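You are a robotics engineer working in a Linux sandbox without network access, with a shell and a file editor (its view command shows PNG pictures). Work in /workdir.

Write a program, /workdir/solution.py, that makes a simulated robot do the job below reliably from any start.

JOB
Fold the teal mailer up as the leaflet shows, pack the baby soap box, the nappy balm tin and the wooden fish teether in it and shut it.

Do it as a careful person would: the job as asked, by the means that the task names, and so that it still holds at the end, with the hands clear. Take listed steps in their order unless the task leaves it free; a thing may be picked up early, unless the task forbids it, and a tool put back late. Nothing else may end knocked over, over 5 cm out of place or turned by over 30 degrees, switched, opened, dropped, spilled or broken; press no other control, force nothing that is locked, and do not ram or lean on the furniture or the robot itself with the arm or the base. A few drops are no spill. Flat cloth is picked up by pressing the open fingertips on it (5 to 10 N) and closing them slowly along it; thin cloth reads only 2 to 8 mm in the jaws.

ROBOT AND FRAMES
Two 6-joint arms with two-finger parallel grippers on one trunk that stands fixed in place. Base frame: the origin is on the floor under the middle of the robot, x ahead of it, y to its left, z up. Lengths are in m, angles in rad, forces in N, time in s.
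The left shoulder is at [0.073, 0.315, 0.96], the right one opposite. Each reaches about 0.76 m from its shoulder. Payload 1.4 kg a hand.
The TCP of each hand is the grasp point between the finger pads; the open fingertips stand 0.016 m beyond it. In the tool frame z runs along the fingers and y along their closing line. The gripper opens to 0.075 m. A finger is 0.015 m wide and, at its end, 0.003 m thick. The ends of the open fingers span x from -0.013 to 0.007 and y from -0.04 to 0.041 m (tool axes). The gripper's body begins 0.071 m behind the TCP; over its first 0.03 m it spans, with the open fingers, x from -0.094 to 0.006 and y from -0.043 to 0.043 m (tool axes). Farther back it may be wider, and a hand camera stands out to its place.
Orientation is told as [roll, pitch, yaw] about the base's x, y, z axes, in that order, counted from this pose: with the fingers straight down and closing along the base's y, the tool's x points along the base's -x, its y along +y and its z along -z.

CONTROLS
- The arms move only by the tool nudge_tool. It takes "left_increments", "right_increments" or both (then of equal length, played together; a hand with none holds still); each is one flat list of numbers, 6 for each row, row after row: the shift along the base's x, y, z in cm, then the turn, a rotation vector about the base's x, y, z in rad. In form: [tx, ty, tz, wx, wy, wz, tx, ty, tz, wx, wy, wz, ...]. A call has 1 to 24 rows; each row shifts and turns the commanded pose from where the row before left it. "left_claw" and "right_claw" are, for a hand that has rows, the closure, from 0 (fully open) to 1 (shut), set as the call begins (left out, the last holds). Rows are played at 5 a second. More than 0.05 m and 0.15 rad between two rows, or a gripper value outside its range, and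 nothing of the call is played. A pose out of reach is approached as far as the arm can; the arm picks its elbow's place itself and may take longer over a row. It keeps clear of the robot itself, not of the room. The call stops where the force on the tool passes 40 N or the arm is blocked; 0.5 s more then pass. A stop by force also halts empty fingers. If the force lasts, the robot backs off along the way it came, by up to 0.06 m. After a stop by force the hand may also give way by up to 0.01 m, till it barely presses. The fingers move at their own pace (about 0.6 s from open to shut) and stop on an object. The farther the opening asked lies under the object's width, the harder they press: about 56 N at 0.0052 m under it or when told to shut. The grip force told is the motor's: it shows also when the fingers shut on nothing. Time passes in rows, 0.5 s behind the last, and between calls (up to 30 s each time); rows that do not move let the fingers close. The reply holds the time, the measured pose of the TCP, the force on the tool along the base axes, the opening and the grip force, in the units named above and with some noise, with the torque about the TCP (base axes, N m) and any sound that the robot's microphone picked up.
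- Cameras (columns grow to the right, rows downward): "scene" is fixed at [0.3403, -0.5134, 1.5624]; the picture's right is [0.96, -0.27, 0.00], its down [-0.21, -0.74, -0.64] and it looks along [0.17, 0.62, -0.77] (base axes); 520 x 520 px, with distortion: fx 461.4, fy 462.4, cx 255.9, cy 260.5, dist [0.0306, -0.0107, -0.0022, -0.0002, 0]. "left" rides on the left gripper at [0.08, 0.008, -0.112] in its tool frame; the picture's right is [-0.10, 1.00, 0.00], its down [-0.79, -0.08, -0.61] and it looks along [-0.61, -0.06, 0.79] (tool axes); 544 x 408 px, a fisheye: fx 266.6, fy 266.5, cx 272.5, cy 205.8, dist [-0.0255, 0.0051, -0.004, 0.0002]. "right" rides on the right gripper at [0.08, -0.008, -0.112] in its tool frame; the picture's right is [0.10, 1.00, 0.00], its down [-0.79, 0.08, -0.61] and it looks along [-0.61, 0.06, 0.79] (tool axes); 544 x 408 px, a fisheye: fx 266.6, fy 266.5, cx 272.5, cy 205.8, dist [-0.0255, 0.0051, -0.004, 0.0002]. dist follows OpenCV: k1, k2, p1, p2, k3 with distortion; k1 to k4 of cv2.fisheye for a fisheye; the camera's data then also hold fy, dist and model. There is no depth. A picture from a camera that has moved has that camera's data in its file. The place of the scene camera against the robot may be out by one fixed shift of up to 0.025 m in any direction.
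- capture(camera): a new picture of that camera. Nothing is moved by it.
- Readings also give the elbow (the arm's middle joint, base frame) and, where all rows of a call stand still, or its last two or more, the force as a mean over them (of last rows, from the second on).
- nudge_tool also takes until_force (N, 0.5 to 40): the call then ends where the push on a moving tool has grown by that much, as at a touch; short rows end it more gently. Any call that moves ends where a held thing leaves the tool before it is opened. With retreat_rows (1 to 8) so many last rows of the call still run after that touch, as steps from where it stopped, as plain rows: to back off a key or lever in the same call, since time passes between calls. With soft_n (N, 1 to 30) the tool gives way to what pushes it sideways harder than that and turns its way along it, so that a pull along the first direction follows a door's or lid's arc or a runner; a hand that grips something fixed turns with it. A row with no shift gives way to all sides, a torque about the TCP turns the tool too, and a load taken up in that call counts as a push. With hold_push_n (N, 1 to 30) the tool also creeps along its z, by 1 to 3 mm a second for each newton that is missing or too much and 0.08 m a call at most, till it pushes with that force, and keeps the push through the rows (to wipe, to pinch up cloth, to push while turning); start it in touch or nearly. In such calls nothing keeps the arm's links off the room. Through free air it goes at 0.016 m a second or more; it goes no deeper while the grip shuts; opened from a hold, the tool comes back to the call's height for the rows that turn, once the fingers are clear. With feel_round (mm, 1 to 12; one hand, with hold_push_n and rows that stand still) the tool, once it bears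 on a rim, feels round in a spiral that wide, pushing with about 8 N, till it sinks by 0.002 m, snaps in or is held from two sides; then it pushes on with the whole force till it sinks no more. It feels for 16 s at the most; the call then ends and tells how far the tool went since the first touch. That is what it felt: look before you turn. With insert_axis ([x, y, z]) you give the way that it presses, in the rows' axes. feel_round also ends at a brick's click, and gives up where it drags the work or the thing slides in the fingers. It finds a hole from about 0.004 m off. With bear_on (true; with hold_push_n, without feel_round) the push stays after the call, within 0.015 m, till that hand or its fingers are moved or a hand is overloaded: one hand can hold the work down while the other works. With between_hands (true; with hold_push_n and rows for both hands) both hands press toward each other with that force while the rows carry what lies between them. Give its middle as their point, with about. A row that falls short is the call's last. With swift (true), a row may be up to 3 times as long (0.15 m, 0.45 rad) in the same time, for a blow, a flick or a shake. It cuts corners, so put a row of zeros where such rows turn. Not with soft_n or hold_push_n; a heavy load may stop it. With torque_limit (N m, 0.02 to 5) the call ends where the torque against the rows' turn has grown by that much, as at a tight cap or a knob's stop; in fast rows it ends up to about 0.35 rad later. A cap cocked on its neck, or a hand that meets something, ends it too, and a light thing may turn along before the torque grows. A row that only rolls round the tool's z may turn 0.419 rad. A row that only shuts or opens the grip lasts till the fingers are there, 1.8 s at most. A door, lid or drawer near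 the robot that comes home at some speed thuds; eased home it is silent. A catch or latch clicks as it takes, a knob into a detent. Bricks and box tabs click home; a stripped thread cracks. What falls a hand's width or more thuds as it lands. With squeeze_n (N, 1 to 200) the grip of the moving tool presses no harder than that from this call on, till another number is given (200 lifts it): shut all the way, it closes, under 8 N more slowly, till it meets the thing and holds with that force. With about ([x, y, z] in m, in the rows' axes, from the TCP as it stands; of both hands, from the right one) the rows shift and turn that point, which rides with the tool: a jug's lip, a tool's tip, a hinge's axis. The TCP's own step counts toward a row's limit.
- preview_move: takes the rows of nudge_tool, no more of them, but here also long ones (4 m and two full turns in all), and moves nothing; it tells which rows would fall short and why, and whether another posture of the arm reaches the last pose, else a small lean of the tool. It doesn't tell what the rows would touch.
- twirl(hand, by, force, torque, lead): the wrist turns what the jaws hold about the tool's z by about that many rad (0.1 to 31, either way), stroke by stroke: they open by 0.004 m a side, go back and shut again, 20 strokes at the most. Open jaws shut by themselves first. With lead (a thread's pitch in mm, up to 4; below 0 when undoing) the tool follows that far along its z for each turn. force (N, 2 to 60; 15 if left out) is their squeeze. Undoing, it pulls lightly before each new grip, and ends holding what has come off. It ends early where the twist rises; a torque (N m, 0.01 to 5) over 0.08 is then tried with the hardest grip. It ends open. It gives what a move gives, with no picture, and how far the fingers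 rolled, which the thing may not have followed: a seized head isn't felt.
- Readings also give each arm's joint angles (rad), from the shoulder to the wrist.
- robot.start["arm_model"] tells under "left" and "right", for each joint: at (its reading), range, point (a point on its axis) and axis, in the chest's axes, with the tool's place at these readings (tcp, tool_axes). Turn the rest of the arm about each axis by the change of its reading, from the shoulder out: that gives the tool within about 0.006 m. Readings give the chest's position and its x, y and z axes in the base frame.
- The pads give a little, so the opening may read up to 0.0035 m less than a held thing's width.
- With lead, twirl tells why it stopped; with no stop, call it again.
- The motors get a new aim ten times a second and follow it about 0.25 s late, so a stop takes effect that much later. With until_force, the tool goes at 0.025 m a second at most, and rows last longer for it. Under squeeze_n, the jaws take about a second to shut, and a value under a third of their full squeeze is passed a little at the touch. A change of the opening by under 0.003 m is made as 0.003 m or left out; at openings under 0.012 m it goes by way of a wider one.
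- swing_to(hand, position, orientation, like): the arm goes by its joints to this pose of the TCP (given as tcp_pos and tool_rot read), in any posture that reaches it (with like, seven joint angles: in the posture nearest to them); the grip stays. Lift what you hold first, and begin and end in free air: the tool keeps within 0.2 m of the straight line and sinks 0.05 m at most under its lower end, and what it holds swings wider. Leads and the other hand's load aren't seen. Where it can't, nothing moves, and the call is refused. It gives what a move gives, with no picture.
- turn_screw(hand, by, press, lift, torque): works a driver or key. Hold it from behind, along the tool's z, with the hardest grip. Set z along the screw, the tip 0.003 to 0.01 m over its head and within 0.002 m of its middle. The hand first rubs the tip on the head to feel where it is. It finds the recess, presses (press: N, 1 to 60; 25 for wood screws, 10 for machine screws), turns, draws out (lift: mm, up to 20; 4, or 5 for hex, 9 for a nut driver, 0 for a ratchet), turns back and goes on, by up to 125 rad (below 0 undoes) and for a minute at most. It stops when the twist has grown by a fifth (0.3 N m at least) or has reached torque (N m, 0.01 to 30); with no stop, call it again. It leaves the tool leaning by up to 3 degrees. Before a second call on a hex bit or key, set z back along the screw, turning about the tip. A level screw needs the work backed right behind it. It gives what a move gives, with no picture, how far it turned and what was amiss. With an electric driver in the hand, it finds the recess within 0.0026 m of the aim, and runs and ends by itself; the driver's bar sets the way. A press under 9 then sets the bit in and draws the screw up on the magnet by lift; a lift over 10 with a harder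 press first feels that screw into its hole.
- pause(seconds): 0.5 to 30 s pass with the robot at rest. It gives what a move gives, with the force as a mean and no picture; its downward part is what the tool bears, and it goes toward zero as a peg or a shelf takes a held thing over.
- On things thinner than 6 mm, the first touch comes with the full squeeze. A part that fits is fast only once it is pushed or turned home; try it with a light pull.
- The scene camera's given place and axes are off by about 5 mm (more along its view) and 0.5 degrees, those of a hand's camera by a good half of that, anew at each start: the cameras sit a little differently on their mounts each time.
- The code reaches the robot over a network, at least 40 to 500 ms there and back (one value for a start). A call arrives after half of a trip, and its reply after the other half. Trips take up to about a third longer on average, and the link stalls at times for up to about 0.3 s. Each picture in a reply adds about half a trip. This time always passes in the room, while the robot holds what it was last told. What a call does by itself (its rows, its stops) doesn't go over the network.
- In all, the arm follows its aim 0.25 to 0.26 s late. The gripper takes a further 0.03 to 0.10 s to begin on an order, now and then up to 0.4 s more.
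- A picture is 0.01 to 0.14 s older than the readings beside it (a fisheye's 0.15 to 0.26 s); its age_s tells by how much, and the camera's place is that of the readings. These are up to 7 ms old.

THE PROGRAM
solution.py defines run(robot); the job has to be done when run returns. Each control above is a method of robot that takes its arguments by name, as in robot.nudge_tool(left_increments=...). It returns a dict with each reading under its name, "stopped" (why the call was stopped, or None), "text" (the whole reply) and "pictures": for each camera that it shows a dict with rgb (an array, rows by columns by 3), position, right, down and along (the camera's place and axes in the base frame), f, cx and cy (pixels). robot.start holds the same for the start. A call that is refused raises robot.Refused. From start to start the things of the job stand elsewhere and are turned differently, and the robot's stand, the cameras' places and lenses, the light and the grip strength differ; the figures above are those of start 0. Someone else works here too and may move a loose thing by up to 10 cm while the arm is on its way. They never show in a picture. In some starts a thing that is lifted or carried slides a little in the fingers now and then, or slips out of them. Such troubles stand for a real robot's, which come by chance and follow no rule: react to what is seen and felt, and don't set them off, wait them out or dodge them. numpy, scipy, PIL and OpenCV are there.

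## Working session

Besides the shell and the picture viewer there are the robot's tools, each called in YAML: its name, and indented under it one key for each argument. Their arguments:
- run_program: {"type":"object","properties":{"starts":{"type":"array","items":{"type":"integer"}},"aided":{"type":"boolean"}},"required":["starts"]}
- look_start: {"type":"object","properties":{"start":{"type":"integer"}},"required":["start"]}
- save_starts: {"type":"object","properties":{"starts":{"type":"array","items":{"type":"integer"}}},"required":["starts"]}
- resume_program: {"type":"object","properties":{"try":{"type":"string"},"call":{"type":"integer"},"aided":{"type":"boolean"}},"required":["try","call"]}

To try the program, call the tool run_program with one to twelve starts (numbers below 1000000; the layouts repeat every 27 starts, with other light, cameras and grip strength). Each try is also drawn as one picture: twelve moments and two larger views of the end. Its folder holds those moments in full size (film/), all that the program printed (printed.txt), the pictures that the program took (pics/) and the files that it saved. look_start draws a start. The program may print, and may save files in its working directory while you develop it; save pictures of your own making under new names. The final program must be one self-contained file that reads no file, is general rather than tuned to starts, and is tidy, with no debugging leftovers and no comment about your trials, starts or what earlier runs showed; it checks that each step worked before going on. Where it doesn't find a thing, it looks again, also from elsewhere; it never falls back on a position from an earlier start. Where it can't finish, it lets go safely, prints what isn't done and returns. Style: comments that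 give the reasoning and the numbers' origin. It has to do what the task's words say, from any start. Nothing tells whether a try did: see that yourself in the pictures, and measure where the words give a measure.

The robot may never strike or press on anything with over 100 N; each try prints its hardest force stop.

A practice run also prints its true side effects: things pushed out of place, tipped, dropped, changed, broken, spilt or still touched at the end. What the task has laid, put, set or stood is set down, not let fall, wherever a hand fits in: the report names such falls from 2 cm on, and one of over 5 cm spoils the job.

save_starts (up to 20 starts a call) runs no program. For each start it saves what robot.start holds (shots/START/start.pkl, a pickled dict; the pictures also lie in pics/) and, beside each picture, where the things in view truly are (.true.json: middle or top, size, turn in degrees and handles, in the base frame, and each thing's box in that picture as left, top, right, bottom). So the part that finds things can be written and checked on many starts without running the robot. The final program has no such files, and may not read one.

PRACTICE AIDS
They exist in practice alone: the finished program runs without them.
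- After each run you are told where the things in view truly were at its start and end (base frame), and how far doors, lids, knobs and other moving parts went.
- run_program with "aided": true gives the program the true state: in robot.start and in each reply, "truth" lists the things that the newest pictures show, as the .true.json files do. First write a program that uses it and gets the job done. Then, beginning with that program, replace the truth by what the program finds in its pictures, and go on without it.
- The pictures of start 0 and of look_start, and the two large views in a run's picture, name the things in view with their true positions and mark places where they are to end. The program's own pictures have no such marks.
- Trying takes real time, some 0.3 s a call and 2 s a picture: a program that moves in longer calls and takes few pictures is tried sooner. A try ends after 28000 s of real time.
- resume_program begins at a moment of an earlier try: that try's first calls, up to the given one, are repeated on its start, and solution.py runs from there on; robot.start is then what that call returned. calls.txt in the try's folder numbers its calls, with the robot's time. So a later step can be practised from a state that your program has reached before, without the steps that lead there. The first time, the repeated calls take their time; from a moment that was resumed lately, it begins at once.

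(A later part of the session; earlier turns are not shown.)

run_program:
  starts: [40,41,42,43,44,45,46,47]
  aided: true

```text
start 40: the program ran to its end; ended at 1233 s after 779 calls; force stops 0; side effects: none; picture: runs/122_start40/film.png
truly, at the start (base frame, m): teal mailer middle [0.377, 0.026, 0.741], turned -56.0 degrees; baby soap box middle [0.519, 0.36, 0.749], turned 94.0 degrees; teal mailer inside top [0.38, 0.029, 0.743], turned -56.0 degrees; nappy balm tin middle [0.491, 0.491, 0.749], turned -19.0 degrees; wooden fish teether middle [0.653, -0.179, 0.749], turned -90.0 degrees; teal mailer right front ear middle [0.378, -0.122, 0.741], turned to -0.0 degrees (shut 90.0, open 0.0); teal mailer right inner wall middle [0.486, -0.137, 0.741], turned to 0.0 degrees (shut 90.0, open 0.0); teal mailer left inner wall middle [0.267, 0.19, 0.741], turned to 0.0 degrees (shut 90.0, open 0.0); teal mailer right wall top middle [0.469, -0.11, 0.741], turned to 0.0 degrees (shut 90.0, open 0.0); teal mailer right outer wall middle [0.451, -0.084, 0.741], turned to -0.0 degrees (shut 90.0, open 0.0); teal mailer left wall top middle [0.285, 0.163, 0.741], turned to 0.0 degrees (shut 90.0, open 0.0); teal mailer left back ear middle [0.376, 0.175, 0.741], turned to 0.0 degrees (shut 90.0, open 0.0); teal mailer front wall middle [0.308, -0.02, 0.741], turned to -0.0 degrees (shut 90.0, open 0.0); teal mailer left lid wing middle [0.451, 0.212, 0.741], turned to 0.0 degrees (shut 90.0, open 0.0); teal mailer left outer wall middle [0.303, 0.136, 0.741], turned to -0.0 degrees (shut 90.0, open 0.0)
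truly, at the end (base frame, m): teal mailer middle [0.412, -0.009, 0.741], turned -88.0 degrees; baby soap box middle [0.413, 0.051, 0.752], turned 178.0 degrees; teal mailer inside top [0.416, -0.009, 0.743], turned -88.0 degrees; nappy balm tin middle [0.417, -0.07, 0.752], turned -17.0 degrees; wooden fish teether middle [0.418, -0.011, 0.752], turned 5.0 degrees; teal mailer right wall top middle [0.415, -0.109, 0.799], turned to 90.8 degrees (shut 90.0, open 0.0); teal mailer right outer wall middle [0.415, -0.112, 0.771], turned to 89.5 degrees (shut 90.0, open 0.0); teal mailer right inner wall middle [0.415, -0.105, 0.771], turned to 88.5 degrees (shut 90.0, open 0.0); teal mailer right lid wing middle [0.415, -0.099, 0.776], turned to 94.9 degrees (shut 90.0, open 0.0); teal mailer left wall top middle [0.41, 0.091, 0.799], turned to 92.1 degrees (shut 90.0, open 0.0); teal mailer left outer wall middle [0.409, 0.095, 0.771], turned to 89.5 degrees (shut 90.0, open 0.0); teal mailer left inner wall middle [0.41, 0.087, 0.771], turned to 87.1 degrees (shut 90.0, open 0.0); teal mailer left lid wing middle [0.41, 0.081, 0.776], turned to 94.7 degrees (shut 90.0, open 0.0); teal mailer lid middle [0.413, -0.009, 0.797], turned to 91.0 degrees (shut 90.0, open 0.0); teal mailer front wall middle [0.358, -0.01, 0.77], turned to 89.1 degrees (shut 90.0, open 0.0); teal mailer tuck flap middle [0.361, -0.01, 0.77], turned to 88.6 degrees (shut 90.0, open 0.0)
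truly, parts that move: teal mailer right front ear turns from 90 (shut) to 0 (open) degrees: -0 at the start, -0 to 172 on the way, 89.5 at the end; teal mailer right inner wall turns from 90 (shut) to 0 (open) degrees: 0 at the start, 0 to 111.2 on the way, 88.5 at the end; teal mailer left inner wall turns from 90 (shut) to 0 (open) degrees: 0 at the start, 0 to 111 on the way, 87.1 at the end; teal mailer right wall top turns from 90 (shut) to 0 (open) degrees: 0 at the start, 0 to 100.2 on the way, 90.8 at the end; teal mailer right outer wall turns from 90 (shut) to 0 (open) degrees: -0 at the start, -0 to 90.4 on the way, 89.5 at the end; teal mailer left wall top turns from 90 (shut) to 0 (open) degrees: 0 at the start, 0 to 94.2 on the way, 92.1 at the end; teal mailer left back ear turns from 90 (shut) to 0 (open) degrees: 0 at the start, -39.4 to 167.1 on the way, 89.5 at the end; teal mailer front wall turns from 90 (shut) to 0 (open) degrees: -0 at the start, -0 to 116.4 on the way, 89.1 at the end
ok 779

start 41: the program ran to its end; ended at 1312 s after 712 calls; force stops 0; side effects: none; picture: runs/122_start41/film.png
truly, at the start (base frame, m): teal mailer middle [0.34, 0.135, 0.741], turned -74.0 degrees; baby soap box middle [0.669, 0.31, 0.749], turned 169.0 degrees; teal mailer inside top [0.344, 0.136, 0.743], turned -74.0 degrees; nappy balm tin middle [0.496, 0.458, 0.749], turned -103.0 degrees; wooden fish teether middle [0.393, -0.237, 0.749], turned 96.0 degrees; teal mailer right front ear middle [0.297, -0.007, 0.741], turned to -0.0 degrees (shut 90.0, open 0.0); teal mailer right outer wall middle [0.377, 0.008, 0.741], turned to -0.0 degrees (shut 90.0, open 0.0); teal mailer right wall top middle [0.386,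 -0.023, 0.741], turned to 0.0 degrees (shut 90.0, open 0.0); teal mailer left wall top middle [0.294, 0.293, 0.741], turned to 0.0 degrees (shut 90.0, open 0.0); teal mailer left outer wall middle [0.303, 0.262, 0.741], turned to -0.0 degrees (shut 90.0, open 0.0); teal mailer left inner wall middle [0.286, 0.324, 0.741], turned to 0.0 degrees (shut 90.0, open 0.0); teal mailer right inner wall middle [0.395, -0.054, 0.741], turned to 0.0 degrees (shut 90.0, open 0.0); teal mailer left front ear middle [0.228, 0.231, 0.741], turned to -0.0 degrees (shut 90.0, open 0.0); teal mailer front wall middle [0.261, 0.112, 0.741], turned to 0.0 degrees (shut 90.0, open 0.0); teal mailer left back ear middle [0.384, 0.276, 0.741], turned to 0.0 degrees (shut 90.0, open 0.0); teal mailer right back ear middle [0.453, 0.039, 0.741], turned to 0.0 degrees (shut 90.0, open 0.0)
truly, at the end (base frame, m): teal mailer middle [0.459, 0.005, 0.741], turned -76.0 degrees; baby soap box middle [0.444, 0.064, 0.752], turned -168.0 degrees; teal mailer inside top [0.463, 0.006, 0.743], turned -76.0 degrees; nappy balm tin middle [0.477, -0.054, 0.752], turned -83.0 degrees; wooden fish teether middle [0.459, 0.004, 0.752], turned 15.0 degrees; teal mailer left wall top middle [0.434, 0.102, 0.799], turned to 93.2 degrees (shut 90.0, open 0.0); teal mailer left outer wall middle [0.433, 0.106, 0.771], turned to 89.5 degrees (shut 90.0, open 0.0); teal mailer left inner wall middle [0.435, 0.099, 0.771], turned to 86.1 degrees (shut 90.0, open 0.0); teal mailer left lid wing middle [0.437, 0.095, 0.776], turned to 89.8 degrees (shut 90.0, open 0.0); teal mailer right wall top middle [0.484, -0.092, 0.799], turned to 92.3 degrees (shut 90.0, open 0.0); teal mailer right outer wall middle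 [0.485, -0.095, 0.771], turned to 89.5 degrees (shut 90.0, open 0.0); teal mailer right inner wall middle [0.483, -0.088, 0.771], turned to 87.0 degrees (shut 90.0, open 0.0); teal mailer right lid wing middle [0.482, -0.082, 0.776], turned to 94.6 degrees (shut 90.0, open 0.0); teal mailer lid middle [0.46, 0.005, 0.797], turned to 91.5 degrees (shut 90.0, open 0.0); teal mailer front wall middle [0.407, -0.008, 0.77], turned to 89.4 degrees (shut 90.0, open 0.0); teal mailer back wall middle [0.511, 0.019, 0.771], turned to 91.0 degrees (shut 90.0, open 0.0)
truly, parts that move: teal mailer right front ear turns from 90 (shut) to 0 (open) degrees: -0 at the start, -0 to 171.9 on the way, 89.5 at the end; teal mailer right outer wall turns from 90 (shut) to 0 (open) degrees: -0 at the start, -0 to 90.5 on the way, 89.5 at the end; teal mailer right wall top turns from 90 (shut) to 0 (open) degrees: 0 at the start, 0 to 99.8 on the way, 92.3 at the end; teal mailer left wall top turns from 90 (shut) to 0 (open) degrees: 0 at the start, 0 to 98.3 on the way, 93.2 at the end; teal mailer left outer wall turns from 90 (shut) to 0 (open) degrees: -0 at the start, -0 to 90.4 on the way, 89.5 at the end; teal mailer left inner wall turns from 90 (shut) to 0 (open) degrees: 0 at the start, 0 to 110.8 on the way, 86.1 at the end; teal mailer right inner wall turns from 90 (shut) to 0 (open) degrees: 0 at the start, 0 to 110.6 on the way, 87 at the end; teal mailer left front ear turns from 90 (shut) to 0 (open) degrees: -0 at the start, -0 to 159.8 on the way, 89.5 at the end
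shut_lid: the tuck flap has not gone in; trying again
ok 712

start 42: the program ran to its end; ended at 1330 s after 804 calls; force stops 0; side effects: none; picture: runs/122_start42/film.png
truly, at the start (base frame, m): teal mailer middle [0.398, 0.097, 0.741], turned -104.0 degrees; baby soap box middle [0.689, 0.457, 0.749], turned 110.0 degrees; teal mailer inside top [0.402, 0.096, 0.743], turned -104.0 degrees; nappy balm tin middle [0.53, 0.39, 0.749], turned -118.0 degrees; wooden fish teether middle [0.469, -0.148, 0.749], turned 128.0 degrees; teal mailer right front ear middle [0.29, -0.005, 0.741], turned to -0.0 degrees (shut 90.0, open 0.0); teal mailer right outer wall middle [0.367, -0.032, 0.741], turned to 0.0 degrees (shut 90.0, open 0.0); teal mailer right wall top middle [0.359, -0.064, 0.741], turned to 0.0 degrees (shut 90.0, open 0.0); teal mailer left front ear middle [0.348, 0.236, 0.741], turned to -0.0 degrees (shut 90.0, open 0.0); teal mailer right inner wall middle [0.352, -0.095, 0.741], turned to 0.0 degrees (shut 90.0, open 0.0); teal mailer front wall middle [0.318, 0.116, 0.741], turned to -0.0 degrees (shut 90.0, open 0.0); teal mailer left inner wall middle [0.444, 0.288, 0.741], turned to 0.0 degrees (shut 90.0, open 0.0); teal mailer left wall top middle [0.437, 0.257, 0.741], turned to 0.0 degrees (shut 90.0, open 0.0); teal mailer left outer wall middle [0.429, 0.225, 0.741], turned to -0.0 degrees (shut 90.0, open 0.0); teal mailer right back ear middle [0.448, -0.043, 0.741], turned to 0.0 degrees (shut 90.0, open 0.0); teal mailer back wall middle [0.479, 0.077, 0.741], turned to -0.0 degrees (shut 90.0, open 0.0)
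truly, at the end (base frame, m): teal mailer middle [0.397, -0.01, 0.741], turned -87.0 degrees; baby soap box middle [0.398, 0.049, 0.752], turned 179.0 degrees; teal mailer inside top [0.401, -0.01, 0.743], turned -87.0 degrees; nappy balm tin middle [0.404, -0.071, 0.752], turned -115.0 degrees; wooden fish teether middle [0.4, -0.008, 0.752], turned -177.0 degrees; teal mailer right wall top middle [0.401, -0.11, 0.799], turned to 93.0 degrees (shut 90.0, open 0.0); teal mailer right outer wall middle [0.402, -0.113, 0.771], turned to 89.5 degrees (shut 90.0, open 0.0); teal mailer right inner wall middle [0.401, -0.106, 0.771], turned to 86.3 degrees (shut 90.0, open 0.0); teal mailer right lid wing middle [0.401, -0.1, 0.776], turned to 94.7 degrees (shut 90.0, open 0.0); teal mailer left wall top middle [0.392, 0.09, 0.799], turned to 92.3 degrees (shut 90.0, open 0.0); teal mailer left outer wall middle [0.392, 0.093, 0.771], turned to 89.5 degrees (shut 90.0, open 0.0); teal mailer left inner wall middle [0.392, 0.086, 0.771], turned to 87.0 degrees (shut 90.0, open 0.0); teal mailer left lid wing middle [0.393, 0.081, 0.776], turned to 91.7 degrees (shut 90.0, open 0.0); teal mailer lid middle [0.397, -0.01, 0.797], turned to 90.9 degrees (shut 90.0, open 0.0); teal mailer front wall middle [0.342, -0.013, 0.77], turned to 89.1 degrees (shut 90.0, open 0.0); teal mailer tuck flap middle [0.345, -0.012, 0.77], turned to 88.6 degrees (shut 90.0, open 0.0)
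truly, parts that move: teal mailer right front ear turns from 90 (shut) to 0 (open) degrees: -0 at the start, -0 to 172 on the way, 89.5 at the end; teal mailer right outer wall turns from 90 (shut) to 0 (open) degrees: 0 at the start, 0 to 90.4 on the way, 89.5 at the end; teal mailer right wall top turns from 90 (shut) to 0 (open) degrees: 0 at the start, 0 to 100.2 on the way, 93 at the end; teal mailer left front ear turns from 90 (shut) to 0 (open) degrees: -0 at the start, -0 to 164.2 on the way, 89.5 at the end; teal mailer right inner wall turns from 90 (shut) to 0 (open) degrees: 0 at the start, 0 to 110.7 on the way, 86.3 at the end; teal mailer front wall turns from 90 (shut) to 0 (open) degrees: -0 at the start, -0 to 116.4 on the way, 89.1 at the end; teal mailer left inner wall turns from 90 (shut) to 0 (open) degrees: 0 at the start, 0 to 110.6 on the way, 87 at the end; teal mailer left wall top turns from 90 (shut) to 0 (open) degrees: 0 at the start, 0 to 97.8 on the way, 92.3 at the end
pack: a move was stopped (stopped in row 7 (left hand): the held thing left the tool; the commanded pose is now the measured one); trying again
ok 804

start 43: the program ran to its end; ended at 1344 s after 736 calls; force stops 0; side effects: none; picture: runs/122_start43/film.png
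truly, at the start (base frame, m): teal mailer middle [0.451, -0.103, 0.741], turned -77.0 degrees; baby soap box middle [0.48, 0.35, 0.749], turned 101.0 degrees; teal mailer inside top [0.455, -0.102, 0.743], turned -77.0 degrees; nappy balm tin middle [0.566, 0.63, 0.749], turned 25.0 degrees; wooden fish teether middle [0.42, -0.402, 0.749], turned -60.0 degrees; teal mailer front wall middle [0.371, -0.123, 0.741], turned to 0.0 degrees (shut 90.0, open 0.0); teal mailer left front ear middle [0.343, -0.002, 0.741], turned to -0.0 degrees (shut 90.0, open 0.0); teal mailer left outer wall middle [0.421, 0.025, 0.741], turned to -0.0 degrees (shut 90.0, open 0.0); teal mailer right front ear middle [0.401, -0.243, 0.741], turned to -0.0 degrees (shut 90.0, open 0.0); teal mailer left wall top middle [0.413, 0.057, 0.741], turned to 0.0 degrees (shut 90.0, open 0.0); teal mailer left inner wall middle [0.406, 0.088, 0.741], turned to 0.0 degrees (shut 90.0, open 0.0); teal mailer right outer wall middle [0.482, -0.232, 0.741], turned to -0.0 degrees (shut 90.0, open 0.0); teal mailer back wall middle [0.532, -0.084, 0.741], turned to -0.0 degrees (shut 90.0, open 0.0); teal mailer left back ear middle [0.502, 0.036, 0.741], turned to 0.0 degrees (shut 90.0, open 0.0); teal mailer right wall top middle [0.49, -0.264, 0.741], turned to 0.0 degrees (shut 90.0, open 0.0); teal mailer right inner wall middle [0.497, -0.295, 0.741], turned to 0.0 degrees (shut 90.0, open 0.0)
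truly, at the end (base frame, m): teal mailer middle [0.406, -0.007, 0.741], turned -89.0 degrees; baby soap box middle [0.41, 0.054, 0.752], turned 178.0 degrees; teal mailer inside top [0.41, -0.007, 0.743], turned -89.0 degrees; nappy balm tin middle [0.41, -0.07, 0.752], turned 14.0 degrees; wooden fish teether middle [0.408, -0.005, 0.752], turned 0.0 degrees; teal mailer right wall top middle [0.407, -0.107, 0.799], turned to 93.1 degrees (shut 90.0, open 0.0); teal mailer left wall top middle [0.405, 0.093, 0.799], turned to 92.3 degrees (shut 90.0, open 0.0); teal mailer right outer wall middle [0.407, -0.111, 0.771], turned to 89.5 degrees (shut 90.0, open 0.0); teal mailer right inner wall middle [0.407, -0.104, 0.771], turned to 86.1 degrees (shut 90.0, open 0.0); teal mailer right lid wing middle [0.408, -0.098, 0.776], turned to 91.8 degrees (shut 90.0, open 0.0); teal mailer left outer wall middle [0.405, 0.096, 0.771], turned to 89.5 degrees (shut 90.0, open 0.0); teal mailer left inner wall middle [0.405, 0.089, 0.771], turned to 87.0 degrees (shut 90.0, open 0.0); teal mailer left lid wing middle [0.405, 0.085, 0.776], turned to 90.5 degrees (shut 90.0, open 0.0); teal mailer lid middle [0.406, -0.007, 0.797], turned to 90.9 degrees (shut 90.0, open 0.0); teal mailer front wall middle [0.351, -0.008, 0.77], turned to 89.1 degrees (shut 90.0, open 0.0); teal mailer tuck flap middle [0.354, -0.008, 0.77], turned to 88.7 degrees (shut 90.0, open 0.0)
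truly, parts that move: teal mailer front wall turns from 90 (shut) to 0 (open) degrees: 0 at the start, 0 to 117.1 on the way, 89.1 at the end; teal mailer left front ear turns from 90 (shut) to 0 (open) degrees: -0 at the start, -0 to 161.2 on the way, 89.5 at the end; teal mailer left outer wall turns from 90 (shut) to 0 (open) degrees: -0 at the start, -0 to 90.4 on the way, 89.5 at the end; teal mailer right front ear turns from 90 (shut) to 0 (open) degrees: -0 at the start, -0 to 172 on the way, 89.5 at the end; teal mailer left wall top turns from 90 (shut) to 0 (open) degrees: 0 at the start, 0 to 96.1 on the way, 92.3 at the end; teal mailer left inner wall turns from 90 (shut) to 0 (open) degrees: 0 at the start, 0 to 110.6 on the way, 87 at the end; teal mailer right outer wall turns from 90 (shut) to 0 (open) degrees: -0 at the start, -0 to 90.4 on the way, 89.5 at the end; teal mailer back wall turns from 90 (shut) to 0 (open) degrees: -0 at the start, -0 to 161.6 on the way, 91.3 at the end
pack: a move was stopped (stopped in row 1 (right hand): the held thing left the tool; the commanded pose is now the measured one); trying again
ok 736

start 44: the program ran to its end; ended at 1019 s after 704 calls; force stops 0; side effects: none; picture: runs/122_start44/film.png
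truly, at the start (base frame, m): teal mailer middle [0.399, -0.028, 0.741], turned -81.0 degrees; baby soap box middle [0.524, 0.458, 0.749], turned 61.0 degrees; teal mailer inside top [0.403, -0.027, 0.743], turned -81.0 degrees; nappy balm tin middle [0.635, 0.154, 0.749], turned -74.0 degrees; wooden fish teether middle [0.39, -0.363, 0.749], turned -100.0 degrees; teal mailer right front ear middle [0.339, -0.163, 0.741], turned to -0.0 degrees (shut 90.0, open 0.0); teal mailer front wall middle [0.317, -0.041, 0.741], turned to 0.0 degrees (shut 90.0, open 0.0); teal mailer right outer wall middle [0.421, -0.159, 0.741], turned to -0.0 degrees (shut 90.0, open 0.0); teal mailer right wall top middle [0.426, -0.191, 0.741], turned to 0.0 degrees (shut 90.0, open 0.0); teal mailer right inner wall middle [0.431, -0.222, 0.741], turned to 0.0 degrees (shut 90.0, open 0.0); teal mailer right back ear middle [0.5, -0.136, 0.741], turned to 0.0 degrees (shut 90.0, open 0.0); teal mailer back wall middle [0.481, -0.014, 0.741], turned to -0.0 degrees (shut 90.0, open 0.0); teal mailer left front ear middle [0.298, 0.081, 0.741], turned to -0.0 degrees (shut 90.0, open 0.0); teal mailer left inner wall middle [0.367, 0.166, 0.741], turned to 0.0 degrees (shut 90.0, open 0.0); teal mailer left wall top middle [0.372, 0.135, 0.741], turned to 0.0 degrees (shut 90.0, open 0.0); teal mailer left outer wall middle [0.377, 0.103, 0.741], turned to -0.0 degrees (shut 90.0, open 0.0)
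truly, at the end (base frame, m): teal mailer middle [0.399, -0.005, 0.741], turned -90.0 degrees; baby soap box middle [0.403, 0.053, 0.752], turned -2.0 degrees; teal mailer inside top [0.403, -0.005, 0.743], turned -90.0 degrees; nappy balm tin middle [0.403, -0.068, 0.752], turned -73.0 degrees; wooden fish teether middle [0.4, -0.006, 0.752], turned 1.0 degrees; teal mailer right wall top middle [0.4, -0.106, 0.799], turned to 93.1 degrees (shut 90.0, open 0.0); teal mailer left wall top middle [0.398, 0.095, 0.799], turned to 91.2 degrees (shut 90.0, open 0.0); teal mailer right outer wall middle [0.4, -0.109, 0.771], turned to 89.5 degrees (shut 90.0, open 0.0); teal mailer right inner wall middle [0.4, -0.102, 0.771], turned to 86.2 degrees (shut 90.0, open 0.0); teal mailer right lid wing middle [0.4, -0.096, 0.776], turned to 93.9 degrees (shut 90.0, open 0.0); teal mailer left outer wall middle [0.398, 0.098, 0.771], turned to 89.5 degrees (shut 90.0, open 0.0); teal mailer left inner wall middle [0.398, 0.091, 0.771], turned to 88.1 degrees (shut 90.0, open 0.0); teal mailer left lid wing middle [0.399, 0.087, 0.776], turned to 88.9 degrees (shut 90.0, open 0.0); teal mailer lid middle [0.399, -0.005, 0.797], turned to 91.2 degrees (shut 90.0, open 0.0); teal mailer front wall middle [0.344, -0.006, 0.77], turned to 89.1 degrees (shut 90.0, open 0.0); teal mailer tuck flap middle [0.347, -0.006, 0.769], turned to 88.4 degrees (shut 90.0, open 0.0)
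truly, parts that move: teal mailer right front ear turns from 90 (shut) to 0 (open) degrees: -0 at the start, -0 to 172 on the way, 89.5 at the end; teal mailer front wall turns from 90 (shut) to 0 (open) degrees: 0 at the start, 0 to 116.8 on the way, 89.1 at the end; teal mailer right outer wall turns from 90 (shut) to 0 (open) degrees: -0 at the start, -0 to 90.4 on the way, 89.5 at the end; teal mailer right wall top turns from 90 (shut) to 0 (open) degrees: 0 at the start, 0 to 100.1 on the way, 93.1 at the end; teal mailer right inner wall turns from 90 (shut) to 0 (open) degrees: 0 at the start, 0 to 108 on the way, 86.2 at the end; teal mailer right back ear turns from 90 (shut) to 0 (open) degrees: 0 at the start, -78.9 to 163.6 on the way, 89.5 at the end; teal mailer back wall turns from 90 (shut) to 0 (open) degrees: -0 at the start, -0 to 161.7 on the way, 91.3 at the end; teal mailer left front ear turns from 90 (shut) to 0 (open) degrees: -0 at the start, -0 to 157.9 on the way, 89.5 at the end
ok 704

start 45: the program ran to its end; ended at 935 s after 783 calls; force stops 0; side effects: gift mailer front is still touched; picture: runs/122_start45/film.png
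truly, at the start (base frame, m): teal mailer middle [0.563, 0.039, 0.741], turned 81.0 degrees; baby soap box middle [0.508, 0.395, 0.749], turned -120.0 degrees; teal mailer inside top [0.559, 0.039, 0.743], turned 81.0 degrees; nappy balm tin middle [0.363, 0.484, 0.749], turned -72.0 degrees; wooden fish teether middle [0.442, -0.382, 0.749], turned 17.0 degrees; teal mailer left lid wing middle [0.383, -0.049, 0.741], turned to 0.0 degrees (shut 90.0, open 0.0); teal mailer tuck flap middle [0.323, 0.075, 0.741], turned to -0.0 degrees (shut 90.0, open 0.0); teal mailer lid middle [0.4, 0.063, 0.741], turned to -0.0 degrees (shut 90.0, open 0.0); teal mailer left back ear middle [0.464, -0.071, 0.741], turned to 0.0 degrees (shut 90.0, open 0.0); teal mailer back wall middle [0.48, 0.051, 0.741], turned to -0.0 degrees (shut 90.0, open 0.0); teal mailer right lid wing middle [0.416, 0.175, 0.741], turned to 0.0 degrees (shut 90.0, open 0.0); teal mailer left outer wall middle [0.543, -0.092, 0.741], turned to -0.0 degrees (shut 90.0, open 0.0); teal mailer left wall top middle [0.538, -0.124, 0.741], turned to 0.0 degrees (shut 90.0, open 0.0); teal mailer left inner wall middle [0.534, -0.156, 0.741], turned to 0.0 degrees (shut 90.0, open 0.0); teal mailer right back ear middle [0.5, 0.173, 0.741], turned to 0.0 degrees (shut 90.0, open 0.0); teal mailer left front ear middle [0.625, -0.096, 0.741], turned to -0.0 degrees (shut 90.0, open 0.0)
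truly, at the end (base frame, m): teal mailer middle [0.431, 0.006, 0.741], turned -86.0 degrees; baby soap box middle [0.508, 0.395, 0.749], turned -120.0 degrees; teal mailer inside top [0.435, 0.007, 0.743], turned -86.0 degrees; nappy balm tin middle [0.363, 0.484, 0.749], turned -72.0 degrees; wooden fish teether middle [0.442, -0.382, 0.749], turned 17.0 degrees; teal mailer front wall middle [0.376, 0.002, 0.77], turned to 88.6 degrees (shut 90.0, open 0.0); teal mailer right front ear middle [0.385, -0.121, 0.769], turned to 0.1 degrees (shut 90.0, open 0.0); teal mailer right outer wall middle [0.44, -0.126, 0.742], turned to 0.7 degrees (shut 90.0, open 0.0); teal mailer back wall middle [0.488, 0.01, 0.771], turned to 84.0 degrees (shut 90.0, open 0.0); teal mailer right wall top middle [0.442, -0.158, 0.742], turned to -0.0 degrees (shut 90.0, open 0.0); teal mailer right back ear middle [0.504, -0.111, 0.768], turned to -19.0 degrees (shut 90.0, open 0.0); teal mailer left inner wall middle [0.423, 0.118, 0.802], turned to 69.8 degrees (shut 90.0, open 0.0); teal mailer left wall top middle [0.421, 0.145, 0.79], turned to 42.3 degrees (shut 90.0, open 0.0); teal mailer left front ear middle [0.393, 0.106, 0.77], turned to 85.3 degrees (shut 90.0, open 0.0); teal mailer lid middle [0.518, 0.012, 0.844], turned to -25.5 degrees (shut 90.0, open 0.0); teal mailer right lid wing middle [0.522, -0.1, 0.847], turned to 14.4 degrees (shut 90.0, open 0.0)
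truly, parts that move: teal mailer left lid wing turns from 90 (shut) to 0 (open) degrees: 0 at the start, 0 to 1.6 on the way, 0.9 at the end; teal mailer tuck flap turns from 90 (shut) to 0 (open) degrees: -0 at the start, -0 to 0.1 on the way, 0.1 at the end; teal mailer lid turns from 90 (shut) to 0 (open) degrees: -0 at the start, -55.5 to 5.1 on the way, -25.5 at the end; teal mailer left back ear turns from 90 (shut) to 0 (open) degrees: 0 at the start, -39.6 to 167.9 on the way, 86.3 at the end; teal mailer back wall turns from 90 (shut) to 0 (open) degrees: -0 at the start, -0 to 161.7 on the way, 84 at the end; teal mailer right lid wing turns from 90 (shut) to 0 (open) degrees: 0 at the start, -13.5 to 97.1 on the way, 14.4 at the end; teal mailer left outer wall turns from 90 (shut) to 0 (open) degrees: -0 at the start, -0 to 90.8 on the way, 51.6 at the end; teal mailer left wall top turns from 90 (shut) to 0 (open) degrees: 0 at the start, 0 to 75.3 on the way, 42.3 at the end
roll_side: the left side wall has not locked; trying again
roll_side: the left side wall has not locked; trying again
roll_side: the left side wall has not locked; trying again
roll_side: the left side wall has not locked; trying again
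FAILED in roll_side_left 780 Failed('the left side wall has not locked')

start 46: the program ran to its end; ended at 1352 s after 848 calls; force stops 0; side effects: none; picture: runs/122_start46/film.png
truly, at the start (base frame, m): teal mailer middle [0.481, 0.026, 0.741], turned -105.0 degrees; baby soap box middle [0.497, 0.361, 0.749], turned 148.0 degrees; teal mailer inside top [0.485, 0.025, 0.743], turned -105.0 degrees; nappy balm tin middle [0.611, 0.461, 0.749], turned -26.0 degrees; wooden fish teether middle [0.422, -0.323, 0.749], turned -154.0 degrees; teal mailer right front ear middle [0.371, -0.073, 0.741], turned to -0.0 degrees (shut 90.0, open 0.0); teal mailer right outer wall middle [0.448, -0.102, 0.741], turned to -0.0 degrees (shut 90.0, open 0.0); teal mailer right wall top middle [0.44, -0.133, 0.741], turned to 0.0 degrees (shut 90.0, open 0.0); teal mailer right inner wall middle [0.432, -0.164, 0.741], turned to 0.0 degrees (shut 90.0, open 0.0); teal mailer front wall middle [0.401, 0.047, 0.741], turned to 0.0 degrees (shut 90.0, open 0.0); teal mailer right back ear middle [0.529, -0.114, 0.741], turned to 0.0 degrees (shut 90.0, open 0.0); teal mailer back wall middle [0.562, 0.005, 0.741], turned to -0.0 degrees (shut 90.0, open 0.0); teal mailer left front ear middle [0.434, 0.166, 0.741], turned to -0.0 degrees (shut 90.0, open 0.0); teal mailer right lid wing middle [0.612, -0.125, 0.741], turned to 0.0 degrees (shut 90.0, open 0.0); teal mailer left outer wall middle [0.515, 0.154, 0.741], turned to -0.0 degrees (shut 90.0, open 0.0); teal mailer lid middle [0.64, -0.015, 0.741], turned to -0.0 degrees (shut 90.0, open 0.0)
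truly, at the end (base frame, m): teal mailer middle [0.401, -0.002, 0.741], turned -88.0 degrees; baby soap box middle [0.399, 0.057, 0.752], turned 177.0 degrees; teal mailer inside top [0.405, -0.002, 0.743], turned -88.0 degrees; nappy balm tin middle [0.402, -0.065, 0.752], turned -40.0 degrees; wooden fish teether middle [0.397, -0.002, 0.752], turned -179.0 degrees; teal mailer right wall top middle [0.404, -0.103, 0.799], turned to 93.1 degrees (shut 90.0, open 0.0); teal mailer left wall top middle [0.398, 0.098, 0.799], turned to 92.3 degrees (shut 90.0, open 0.0); teal mailer right outer wall middle [0.404, -0.106, 0.771], turned to 89.5 degrees (shut 90.0, open 0.0); teal mailer right inner wall middle [0.403, -0.099, 0.771], turned to 86.2 degrees (shut 90.0, open 0.0); teal mailer right lid wing middle [0.404, -0.094, 0.776], turned to 91.6 degrees (shut 90.0, open 0.0); teal mailer left outer wall middle [0.398, 0.101, 0.771], turned to 89.5 degrees (shut 90.0, open 0.0); teal mailer left inner wall middle [0.398, 0.094, 0.771], turned to 87.0 degrees (shut 90.0, open 0.0); teal mailer left lid wing middle [0.398, 0.088, 0.776], turned to 94.9 degrees (shut 90.0, open 0.0); teal mailer lid middle [0.401, -0.002, 0.797], turned to 91.1 degrees (shut 90.0, open 0.0); teal mailer front wall middle [0.346, -0.004, 0.77], turned to 89.1 degrees (shut 90.0, open 0.0); teal mailer tuck flap middle [0.349, -0.004, 0.77], turned to 88.5 degrees (shut 90.0, open 0.0)
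truly, parts that move: teal mailer right front ear turns from 90 (shut) to 0 (open) degrees: -0 at the start, -0 to 172 on the way, 89.5 at the end; teal mailer right outer wall turns from 90 (shut) to 0 (open) degrees: -0 at the start, -0 to 90.4 on the way, 89.5 at the end; teal mailer right wall top turns from 90 (shut) to 0 (open) degrees: 0 at the start, 0 to 100.1 on the way, 93.1 at the end; teal mailer right inner wall turns from 90 (shut) to 0 (open) degrees: 0 at the start, 0 to 110.6 on the way, 86.2 at the end; teal mailer front wall turns from 90 (shut) to 0 (open) degrees: 0 at the start, 0 to 116.6 on the way, 89.1 at the end; teal mailer right back ear turns from 90 (shut) to 0 (open) degrees: 0 at the start, -78.8 to 165.1 on the way, 89.5 at the end; teal mailer back wall turns from 90 (shut) to 0 (open) degrees: -0 at the start, -0 to 161.5 on the way, 91.3 at the end; teal mailer left front ear turns from 90 (shut) to 0 (open) degrees: -0 at the start, -0 to 161.2 on the way, 89.5 at the end
lift_wing: the lid wing has not come up; trying again
ok 848

start 47: the program ran to its end; ended at 1113 s after 671 calls; force stops 0; side effects: none; picture: runs/122_start47/film.png
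truly, at the start (base frame, m): teal mailer middle [0.362, -0.002, 0.741], turned -80.0 degrees; baby soap box middle [0.274, 0.336, 0.749], turned -69.0 degrees; teal mailer inside top [0.366, -0.001, 0.743], turned -80.0 degrees; nappy balm tin middle [0.468, 0.422, 0.749], turned 124.0 degrees; wooden fish teether middle [0.376, -0.381, 0.749], turned -44.0 degrees; teal mailer left inner wall middle [0.327, 0.192, 0.741], turned to 0.0 degrees (shut 90.0, open 0.0); teal mailer left wall top middle [0.332, 0.16, 0.741], turned to 0.0 degrees (shut 90.0, open 0.0); teal mailer left outer wall middle [0.338, 0.129, 0.741], turned to -0.0 degrees (shut 90.0, open 0.0); teal mailer front wall middle [0.281, -0.017, 0.741], turned to 0.0 degrees (shut 90.0, open 0.0); teal mailer left back ear middle [0.42, 0.134, 0.741], turned to 0.0 degrees (shut 90.0, open 0.0); teal mailer right front ear middle [0.304, -0.138, 0.741], turned to -0.0 degrees (shut 90.0, open 0.0); teal mailer left front ear middle [0.26, 0.105, 0.741], turned to -0.0 degrees (shut 90.0, open 0.0); teal mailer right outer wall middle [0.386, -0.132, 0.741], turned to -0.0 degrees (shut 90.0, open 0.0); teal mailer left lid wing middle [0.504, 0.139, 0.741], turned to 0.0 degrees (shut 90.0, open 0.0); teal mailer right wall top middle [0.392, -0.164, 0.741], turned to 0.0 degrees (shut 90.0, open 0.0); teal mailer back wall middle [0.444, 0.013, 0.741], turned to -0.0 degrees (shut 90.0, open 0.0)
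truly, at the end (base frame, m): teal mailer middle [0.406, -0.001, 0.741], turned -89.0 degrees; baby soap box middle [0.406, 0.057, 0.752], turned -1.0 degrees; teal mailer inside top [0.41, -0.001, 0.743], turned -89.0 degrees; nappy balm tin middle [0.412, -0.063, 0.752], turned 130.0 degrees; wooden fish teether middle [0.41, -0.001, 0.752], turned 2.0 degrees; teal mailer right wall top middle [0.408, -0.101, 0.799], turned to 92.4 degrees (shut 90.0, open 0.0); teal mailer left wall top middle [0.404, 0.099, 0.799], turned to 92.4 degrees (shut 90.0, open 0.0); teal mailer right outer wall middle [0.408, -0.105, 0.771], turned to 89.5 degrees (shut 90.0, open 0.0); teal mailer left outer wall middle [0.404, 0.102, 0.771], turned to 89.5 degrees (shut 90.0, open 0.0); teal mailer right inner wall middle [0.408, -0.098, 0.771], turned to 86.9 degrees (shut 90.0, open 0.0); teal mailer right lid wing middle [0.408, -0.093, 0.776], turned to 90.1 degrees (shut 90.0, open 0.0); teal mailer left inner wall middle [0.404, 0.095, 0.771], turned to 86.9 degrees (shut 90.0, open 0.0); teal mailer left lid wing middle [0.405, 0.091, 0.776], turned to 89.5 degrees (shut 90.0, open 0.0); teal mailer lid middle [0.406, -0.001, 0.797], turned to 91.1 degrees (shut 90.0, open 0.0); teal mailer front wall middle [0.352, -0.002, 0.77], turned to 89.1 degrees (shut 90.0, open 0.0); teal mailer tuck flap middle [0.355, -0.002, 0.769], turned to 88.5 degrees (shut 90.0, open 0.0)
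truly, parts that move: teal mailer left inner wall turns from 90 (shut) to 0 (open) degrees: 0 at the start, 0 to 110.9 on the way, 86.9 at the end; teal mailer left wall top turns from 90 (shut) to 0 (open) degrees: 0 at the start, 0 to 96.2 on the way, 92.4 at the end; teal mailer left outer wall turns from 90 (shut) to 0 (open) degrees: -0 at the start, -0 to 90.5 on the way, 89.5 at the end; teal mailer front wall turns from 90 (shut) to 0 (open) degrees: 0 at the start, 0 to 117.4 on the way, 89.1 at the end; teal mailer left back ear turns from 90 (shut) to 0 (open) degrees: 0 at the start, -40.5 to 166.5 on the way, 89.5 at the end; teal mailer right front ear turns from 90 (shut) to 0 (open) degrees: -0 at the start, -0 to 172 on the way, 89.5 at the end; teal mailer left front ear turns from 90 (shut) to 0 (open) degrees: -0 at the start, -0 to 160.3 on the way, 89.5 at the end; teal mailer right outer wall turns from 90 (shut) to 0 (open) degrees: -0 at the start, -0 to 90.4 on the way, 89.5 at the end
ok 671
```

```bash
cd /workdir; f() { sed 's/  */ /g; s/?//g; s/lag //' | cut -c1-${1:-170}; }; sed -n '/==== raise_front/,$p' runs/122_start45/log.txt | grep -v "relax\|let_go\|fold_ears:\|lift_front:" | f 175 | head -80
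```

```text
==== raise_front at call 309, t=413, real 283
#312 look raise_front right 196/205 err (-2 0 0.1) moved (-1 -0 0.1) front 0/1 back 82/84 lid -20/-22 | off: 
#320 tipped 245/282 tilt 38/38 [440. 0. 789.] [441. -2.] lid=-27 bel=-31 back=74 wr=15 ber=-30
#334 touch right [ 41. -49.3 34.3] F [ 1. -2. 4.]
 #335 raise_front:1429 r [ 46 -34 29] [-1 -5 1] F [ 1 -6 7] op 2.6 
 #336 raise_front:1430 r [ 43 -47 34] [ 2 -7 0] F [-3 3 5] op 2.6 
#339 look raise_front left 197/203 err (1 2 0.1) moved (0 9 0.6) front 85/88 back 78/74 lid -29/-26 wr 13/15 ber -21/-18 bel -23/-30 | off: 
==== fold_ears_left at call 341, t=466, real 336
#344 look fold_ears left 206/213 err (-1 3 0.3) moved (-2 1 0.2) front 85/88 back 77/74 lid -29/-26 bel -21/-30 | off: 
#363 look fold_ears left 286/305 err (0 2 0.0) moved (4 -2 -1.1) front 86/88 back 80/78 lid -28/-26 fel 78/81 bel 85/86 | off: 
==== roll_side_left at call 365, t=511, real 392
 #367 raise_side:1539 l [251 -8 69] [-1 -2 1] F [-1 -1 0] op 0.0 back=78 box(0 -2 -0.0)
 #369 raise_side:1540 l [244 -10 8] [-2 0 -1] F [1 0 1] op 0.0 back=78 box(0 -2 -0.0)
 #371 raise_side:1541 r [ 53 -58 37] [-5 0 5] F [-4 1 5] op 2.6 back=78 or=3 box(8 -5 1.3) tilt 3
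 #373 raise_side:1542 l [209 -10 16] [-1 0 1] F [ 2 2 -3] op 0.0 back=78 ol=3 or=3 box(9 -5 0.3) tilt 3
 #375 raise_side:1543 r [ 54 -60 34] [-11 2 0] F [ 9 -1 27] op 2.6 back=78 ol=7 tl=4 il=3 box(10 -6 0.8)
 #377 raise_side:1545 l [187 -9 62] [-3 -1 3] F [ 3 2 -1] op 0.0 back=78 ol=26 tl=17 il=13 box(-1 -4 0.9)
 #379 raise_side:1547 l [186 -9 71] [-2 -1 2] F [ 1 0 -2] op 44.4 back=78 ol=46 tl=13 il=8 box(-1 -4 0.9)
 #381 raise_side:1548 l [126 -10 96] [-3 0 1] F [ 2 -3 -1] op 44.4 back=78 ol=85 tl=10 il=6 box(-1 -4 0.9)
#383 look raise_side left 272/296 err (1 -0 -0.6) moved (0 -4 0.3) front 88/90 back 78/78 lid -27/-26 ol 86/85 | off: 
 #386 raise_side:1553 l [115 -9 95] [-1 -1 0] F [1 2 0] op 22.3 back=78 ol=88 tl=8 il=4 box(-1 0 0.6)
 #388 raise_side:1554 l [ 82 -10 68] [-3 0 -2] F [ 4 -3 3] op 22.3 back=78 ol=90 tl=64 il=20 box(-1 0 0.6)
 #390 raise_side:1558 l [ 84 -10 66] [0 0 0] F [-1 3 0] op 67.6 back=79 ol=90 tl=71 il=17 box(-2 -0 0.3)
 #392 raise_side:1559 l [ 86 -10 51] [ 0 0 -4] F [ 0 -1 4] op 67.6 back=79 ol=90 tl=74 il=31 box(-2 -0 0.3)
 #394 roll_side:1591 l [87 -9 51] [ 1 -1 -1] F [-1 3 1] op 47.8 back=79 ol=86 tl=74 il=32 box(-2 -0 0.3)
 ! 395 stopped in row 5 (left hand): the held thing left the tool; the commanded pose is now the measured one
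 #397 roll_side:1591 l [ 93 -11 55] [1 1 1] F [ 2 -1 0] op 31.3 back=79 ol=88 tl=70 il=32 box(-2 0 0.0)
 #399 roll_side:1591 l [ 98 -11 57] [-2 1 2] F [ 3 -1 1] op 18.8 back=80 ol=90 tl=71 il=34 box(-2 0 0.0)
 ! 400 stopped in row 1 (left hand): the held thing left the tool; the commanded pose is now the measured one
 #402 roll_side:1592 l [98 -9 51] [-2 -1 -1] F [ 7 0 25] op 19.1 back=80 ol=91 tl=74 il=65 box(-2 0 0.0)
 #404 roll_side:1593 l [ 93 -17 48] [1 7 2] F [ 2 -1 -2] op 30.7 back=81 ol=88 tl=68 il=53 box(-2 0 0.0)
 #406 roll_side:1594 l [ 91 -12 15] [-1 2 -1] F [ 1 -1 4] op 30.7 back=82 ol=90 tl=75 il=81 box(-2 0 0.0)
 #408 roll_side:1596 l [ 95 -11 15] [-2 1 2] F [ 0 2 -4] op 21.2 back=82 ol=90 tl=75 il=92 box(-2 0 0.0)
 #410 roll_side:1597 l [ 98 -11 17] [-1 1 3] F [-2 3 -4] op 13.9 back=82 ol=90 tl=69 il=106 box(-2 0 0.0)
 #412 roll_side:1600 l [101 -12 17] [-3 2 3] F [1 1 0] op 9.0 back=82 ol=90 tl=68 il=112 box(-2 0 0.0)
 #414 roll_side:1604 l [103 -13 14] [-2 0 3] F [ 2 -1 16] op 8.7 back=82 ol=90 tl=68 il=112 box(-2 0 0.0)
 #416 roll_side:1604 l [103 -13 11] [-1 0 2] F [ 1 -2 18] op 8.7 back=82 ol=90 tl=69 il=111 box(-2 0 0.0)
 #418 roll_side:1604 l [104 -14 8] [-1 1 3] F [ 1 -3 15] op 8.7 back=82 ol=90 tl=70 il=110 box(-2 0 0.0)
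 #422 roll_side:1607 l [100 -14 9] [4 0 0] F [ 1 -1 -1] op 25.8 back=82 ol=89 tl=66 il=102 box(-2 0 0.1)
 #424 roll_side:1608 l [ 98 -15 79] [4 2 1] F [ 0 0 -2] op 25.8 back=81 ol=52 tl=43 il=66 box(-3 0 0.1)
 #426 roll_side:1610 l [99 -7 76] [ 2 2 -1] F [ 3 -4 0] op 0.0 back=81 ol=52 tl=43 il=66 box(-3 0 0.0)
#432 touch left [95.7 -3.9 65.8] F [-0. -3. 14.]
 #434 roll_side:1614 l [93 -6 94] [3 2 2] F [ 1 -3 -1] op 0.0 back=84 ol=52 tl=43 il=66 box(-3 0 0.0)
#437 look roll_side left 150/159 err (2 2 0.0) moved (-1 2 0.0) back 83/84 lid -26/-26 ol 48/52 tl 48/43 il 55/66 | off: 
PRINT roll_side: the left side wall has not locked; trying again
#461 look hold_front right 217/259 err (-1 1 -0.1) moved (-3 10 2.1) front 57/58 back 79/80 lid -25/-26 | off: il 55/65 fel 89/80 
 #464 hold_front:1451 r [ 46 -106 80] [-1 1 1] F [-1 2 0] op 30.4 back=80 ol=51 tl=43 il=65 box(1 -1 0.1)
 #466 hold_front:1452 r [ 46 -75 31] [-1 1 1] F [ 1 -1 1] op 30.4 back=80 ol=51 tl=43 il=65 box(1 -1 -0.1)
 #468 hold_front:1453 r [ 45 -75 31] [0 1 1] F [0 0 2] op 2.6 back=80 ol=51 tl=43 il=65 box(1 -1 -0.1)
#474 touch right [ 43.1 -52. 37.5] F [-0. 1. 12.]
 #476 gather_side:1575 l [163 -27 94] [ 0 -1 -1] F [1 1 2] op 74.5 back=79 ol=50 tl=43 il=65 box(-2 3 0.2)
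 #478 gather_side:1576 l [ 77 -13 53] [-4 3 2] F [ 4 -3 0] op 74.8 back=79 ol=83 tl=43 il=65 box(-2 3 0.2)
 #480 gather_side:1577 l [ 80 -12 46] [-1 2 -1] F [ 2 -3 0] op 57.7 back=79 ol=87 tl=44 il=66 box(-2 3 0.2)
 #482 roll_side:1591 l [ 88 -11 49] [-1 1 1] F [-1 3 -1] op 47.8 back=79 ol=84 tl=46 il=70 box(-2 3 0.2)
 #484 roll_side:1591 l [ 97 -12 53] [-3 2 2] F [-1 2 1] op 31.0 back=79 ol=84 tl=46 il=70 box(-2 3 0.2)
 #486 roll_side:1591 l [100 -13 55] [-4 3 3] F [1 2 0] op 18.8 back=79 ol=88 tl=49 il=79 box(-1 3 0.1)
 #488 roll_side:1592 l [ 98 -13 47] [-3 3 3] F [ 2 -3 21] op 19.4 back=79 ol=88 tl=69 il=86 box(-1 3 0.1)
 #490 roll_side:1593 l [ 95 -15 48] [-1 5 2] F [ 1 -1 0] op 31.3 back=80 ol=84 tl=50 il=75 box(-1 3 0.1)
 #492 roll_side:1594 l [ 92 -13 14] [-1 3 0] F [ 2 -2 3] op 31.3 back=80 ol=89 tl=62 il=95 box(-1 3 0.1)
 #494 roll_side:1596 l [ 95 -12 15] [-2 2 2] F [-2 2 -3] op 23.2 back=80 ol=90 tl=63 il=102 box(-1 3 0.1)
 #496 roll_side:1597 l [100 -13 16] [-2 3 4] F [ 0 1 -4] op 13.6 back=80 ol=90 tl=64 il=111 box(-1 3 0.1)
 #498 roll_side:1600 l [101 -13 17] [-3 3 3] F [1 1 0] op 9.0 back=81 ol=90 tl=64 il=116 box(-1 3 -0.1)
 #500 roll_side:1604 l [103 -17 9] [-2 4 8] F [ 1 -1 8] op 9.0 back=82 ol=90 tl=65 il=115 box(-2 3 0.4)
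 #502 roll_side:1604 l [103 -18 5] [0 1 4] F [ 1 -1 13] op 9.0 back=82 ol=90 tl=66 il=114 box(-2 2 1.0)
 #506 roll_side:1607 l [101 -17 6] [ 2 -1 -1] F [ 0 0 -1] op 26.1 back=82 ol=89 tl=64 il=107 box(-2 2 1.0)
 #508 roll_side:1608 l [100 -17 79] [2 0 1] F [ 0 1 -2] op 26.1 back=82 ol=52 tl=43 il=68 box(-2 2 1.0)
 #510 roll_side:1610 l [101 -8 76] [ 0 3 -1] F [ 3 -5 0] op 0.0 back=82 ol=51 tl=43 il=68 box(-2 2 0.8)
#516 touch left [98. -3.4 65.8] F [-3. 0. 14.]
 #518 roll_side:1614 l [95 -5 95] [3 1 1] F [-1 0 -1] op 0.0 back=84 ol=52 tl=42 il=68 box(-2 2 0.8)
#521 look roll_side left 154/184 err (2 1 -0.1) moved (-0 3 0.8) back 82/84 lid -25/-26 ol 49/52 tl 48/42 il 55/68 | off: 
PRINT roll_side: the left side wall has not locked; trying again
#545 look hold_front right 217/264 err (-2 0 -0.0) moved (-3 9 1.7) front 57/58 back 79/80 lid -24/-26 | off: tl 48/42 il 55/68 fel 89/80 
 #548 hold_front:1451 r [ 46 -106 80] [-1 1 1] F [-1 1 0] op 30.7 back=80 ol=51 tl=42 il=68 box(2 -0 0.0)
 #550 hold_front:1452 r [ 45 -75 31] [0 1 0] F [ 1 -2 2] op 30.7 back=80 ol=51 tl=42 il=68 box(2 -0 -0.0)
 #552 hold_front:1453 r [ 46 -73 32] [-1 0 -1] F [ 1 -1 1] op 2.6 back=80 ol=51 tl=42 il=68 box(2 -0 -0.0)
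#558 touch right [ 42.3 -50.9 39.2] F [-0. 2. 10.]
 #560 gather_side:1575 l [164 -27 94] [-1 -1 -1] F [1 0 2] op 74.8 back=79 ol=50 tl=42 il=68 box(-2 4 0.2)
 #562 gather_side:1576 l [ 77 -12 53] [-4 2 1] F [ 2 -3 0] op 75.1 back=79 ol=82 tl=42 il=68 box(-2 4 0.2)
 #564 gather_side:1577 l [ 82 -13 45] [-4 3 0] F [ 4 -4 0] op 58.0 back=79 ol=85 tl=43 il=69 box(-1 4 0.2)
 #566 roll_side:1591 l [ 89 -12 49] [-1 2 1] F [-1 3 0] op 48.1 back=79 ol=81 tl=45 il=72 box(-1 4 0.2)
```

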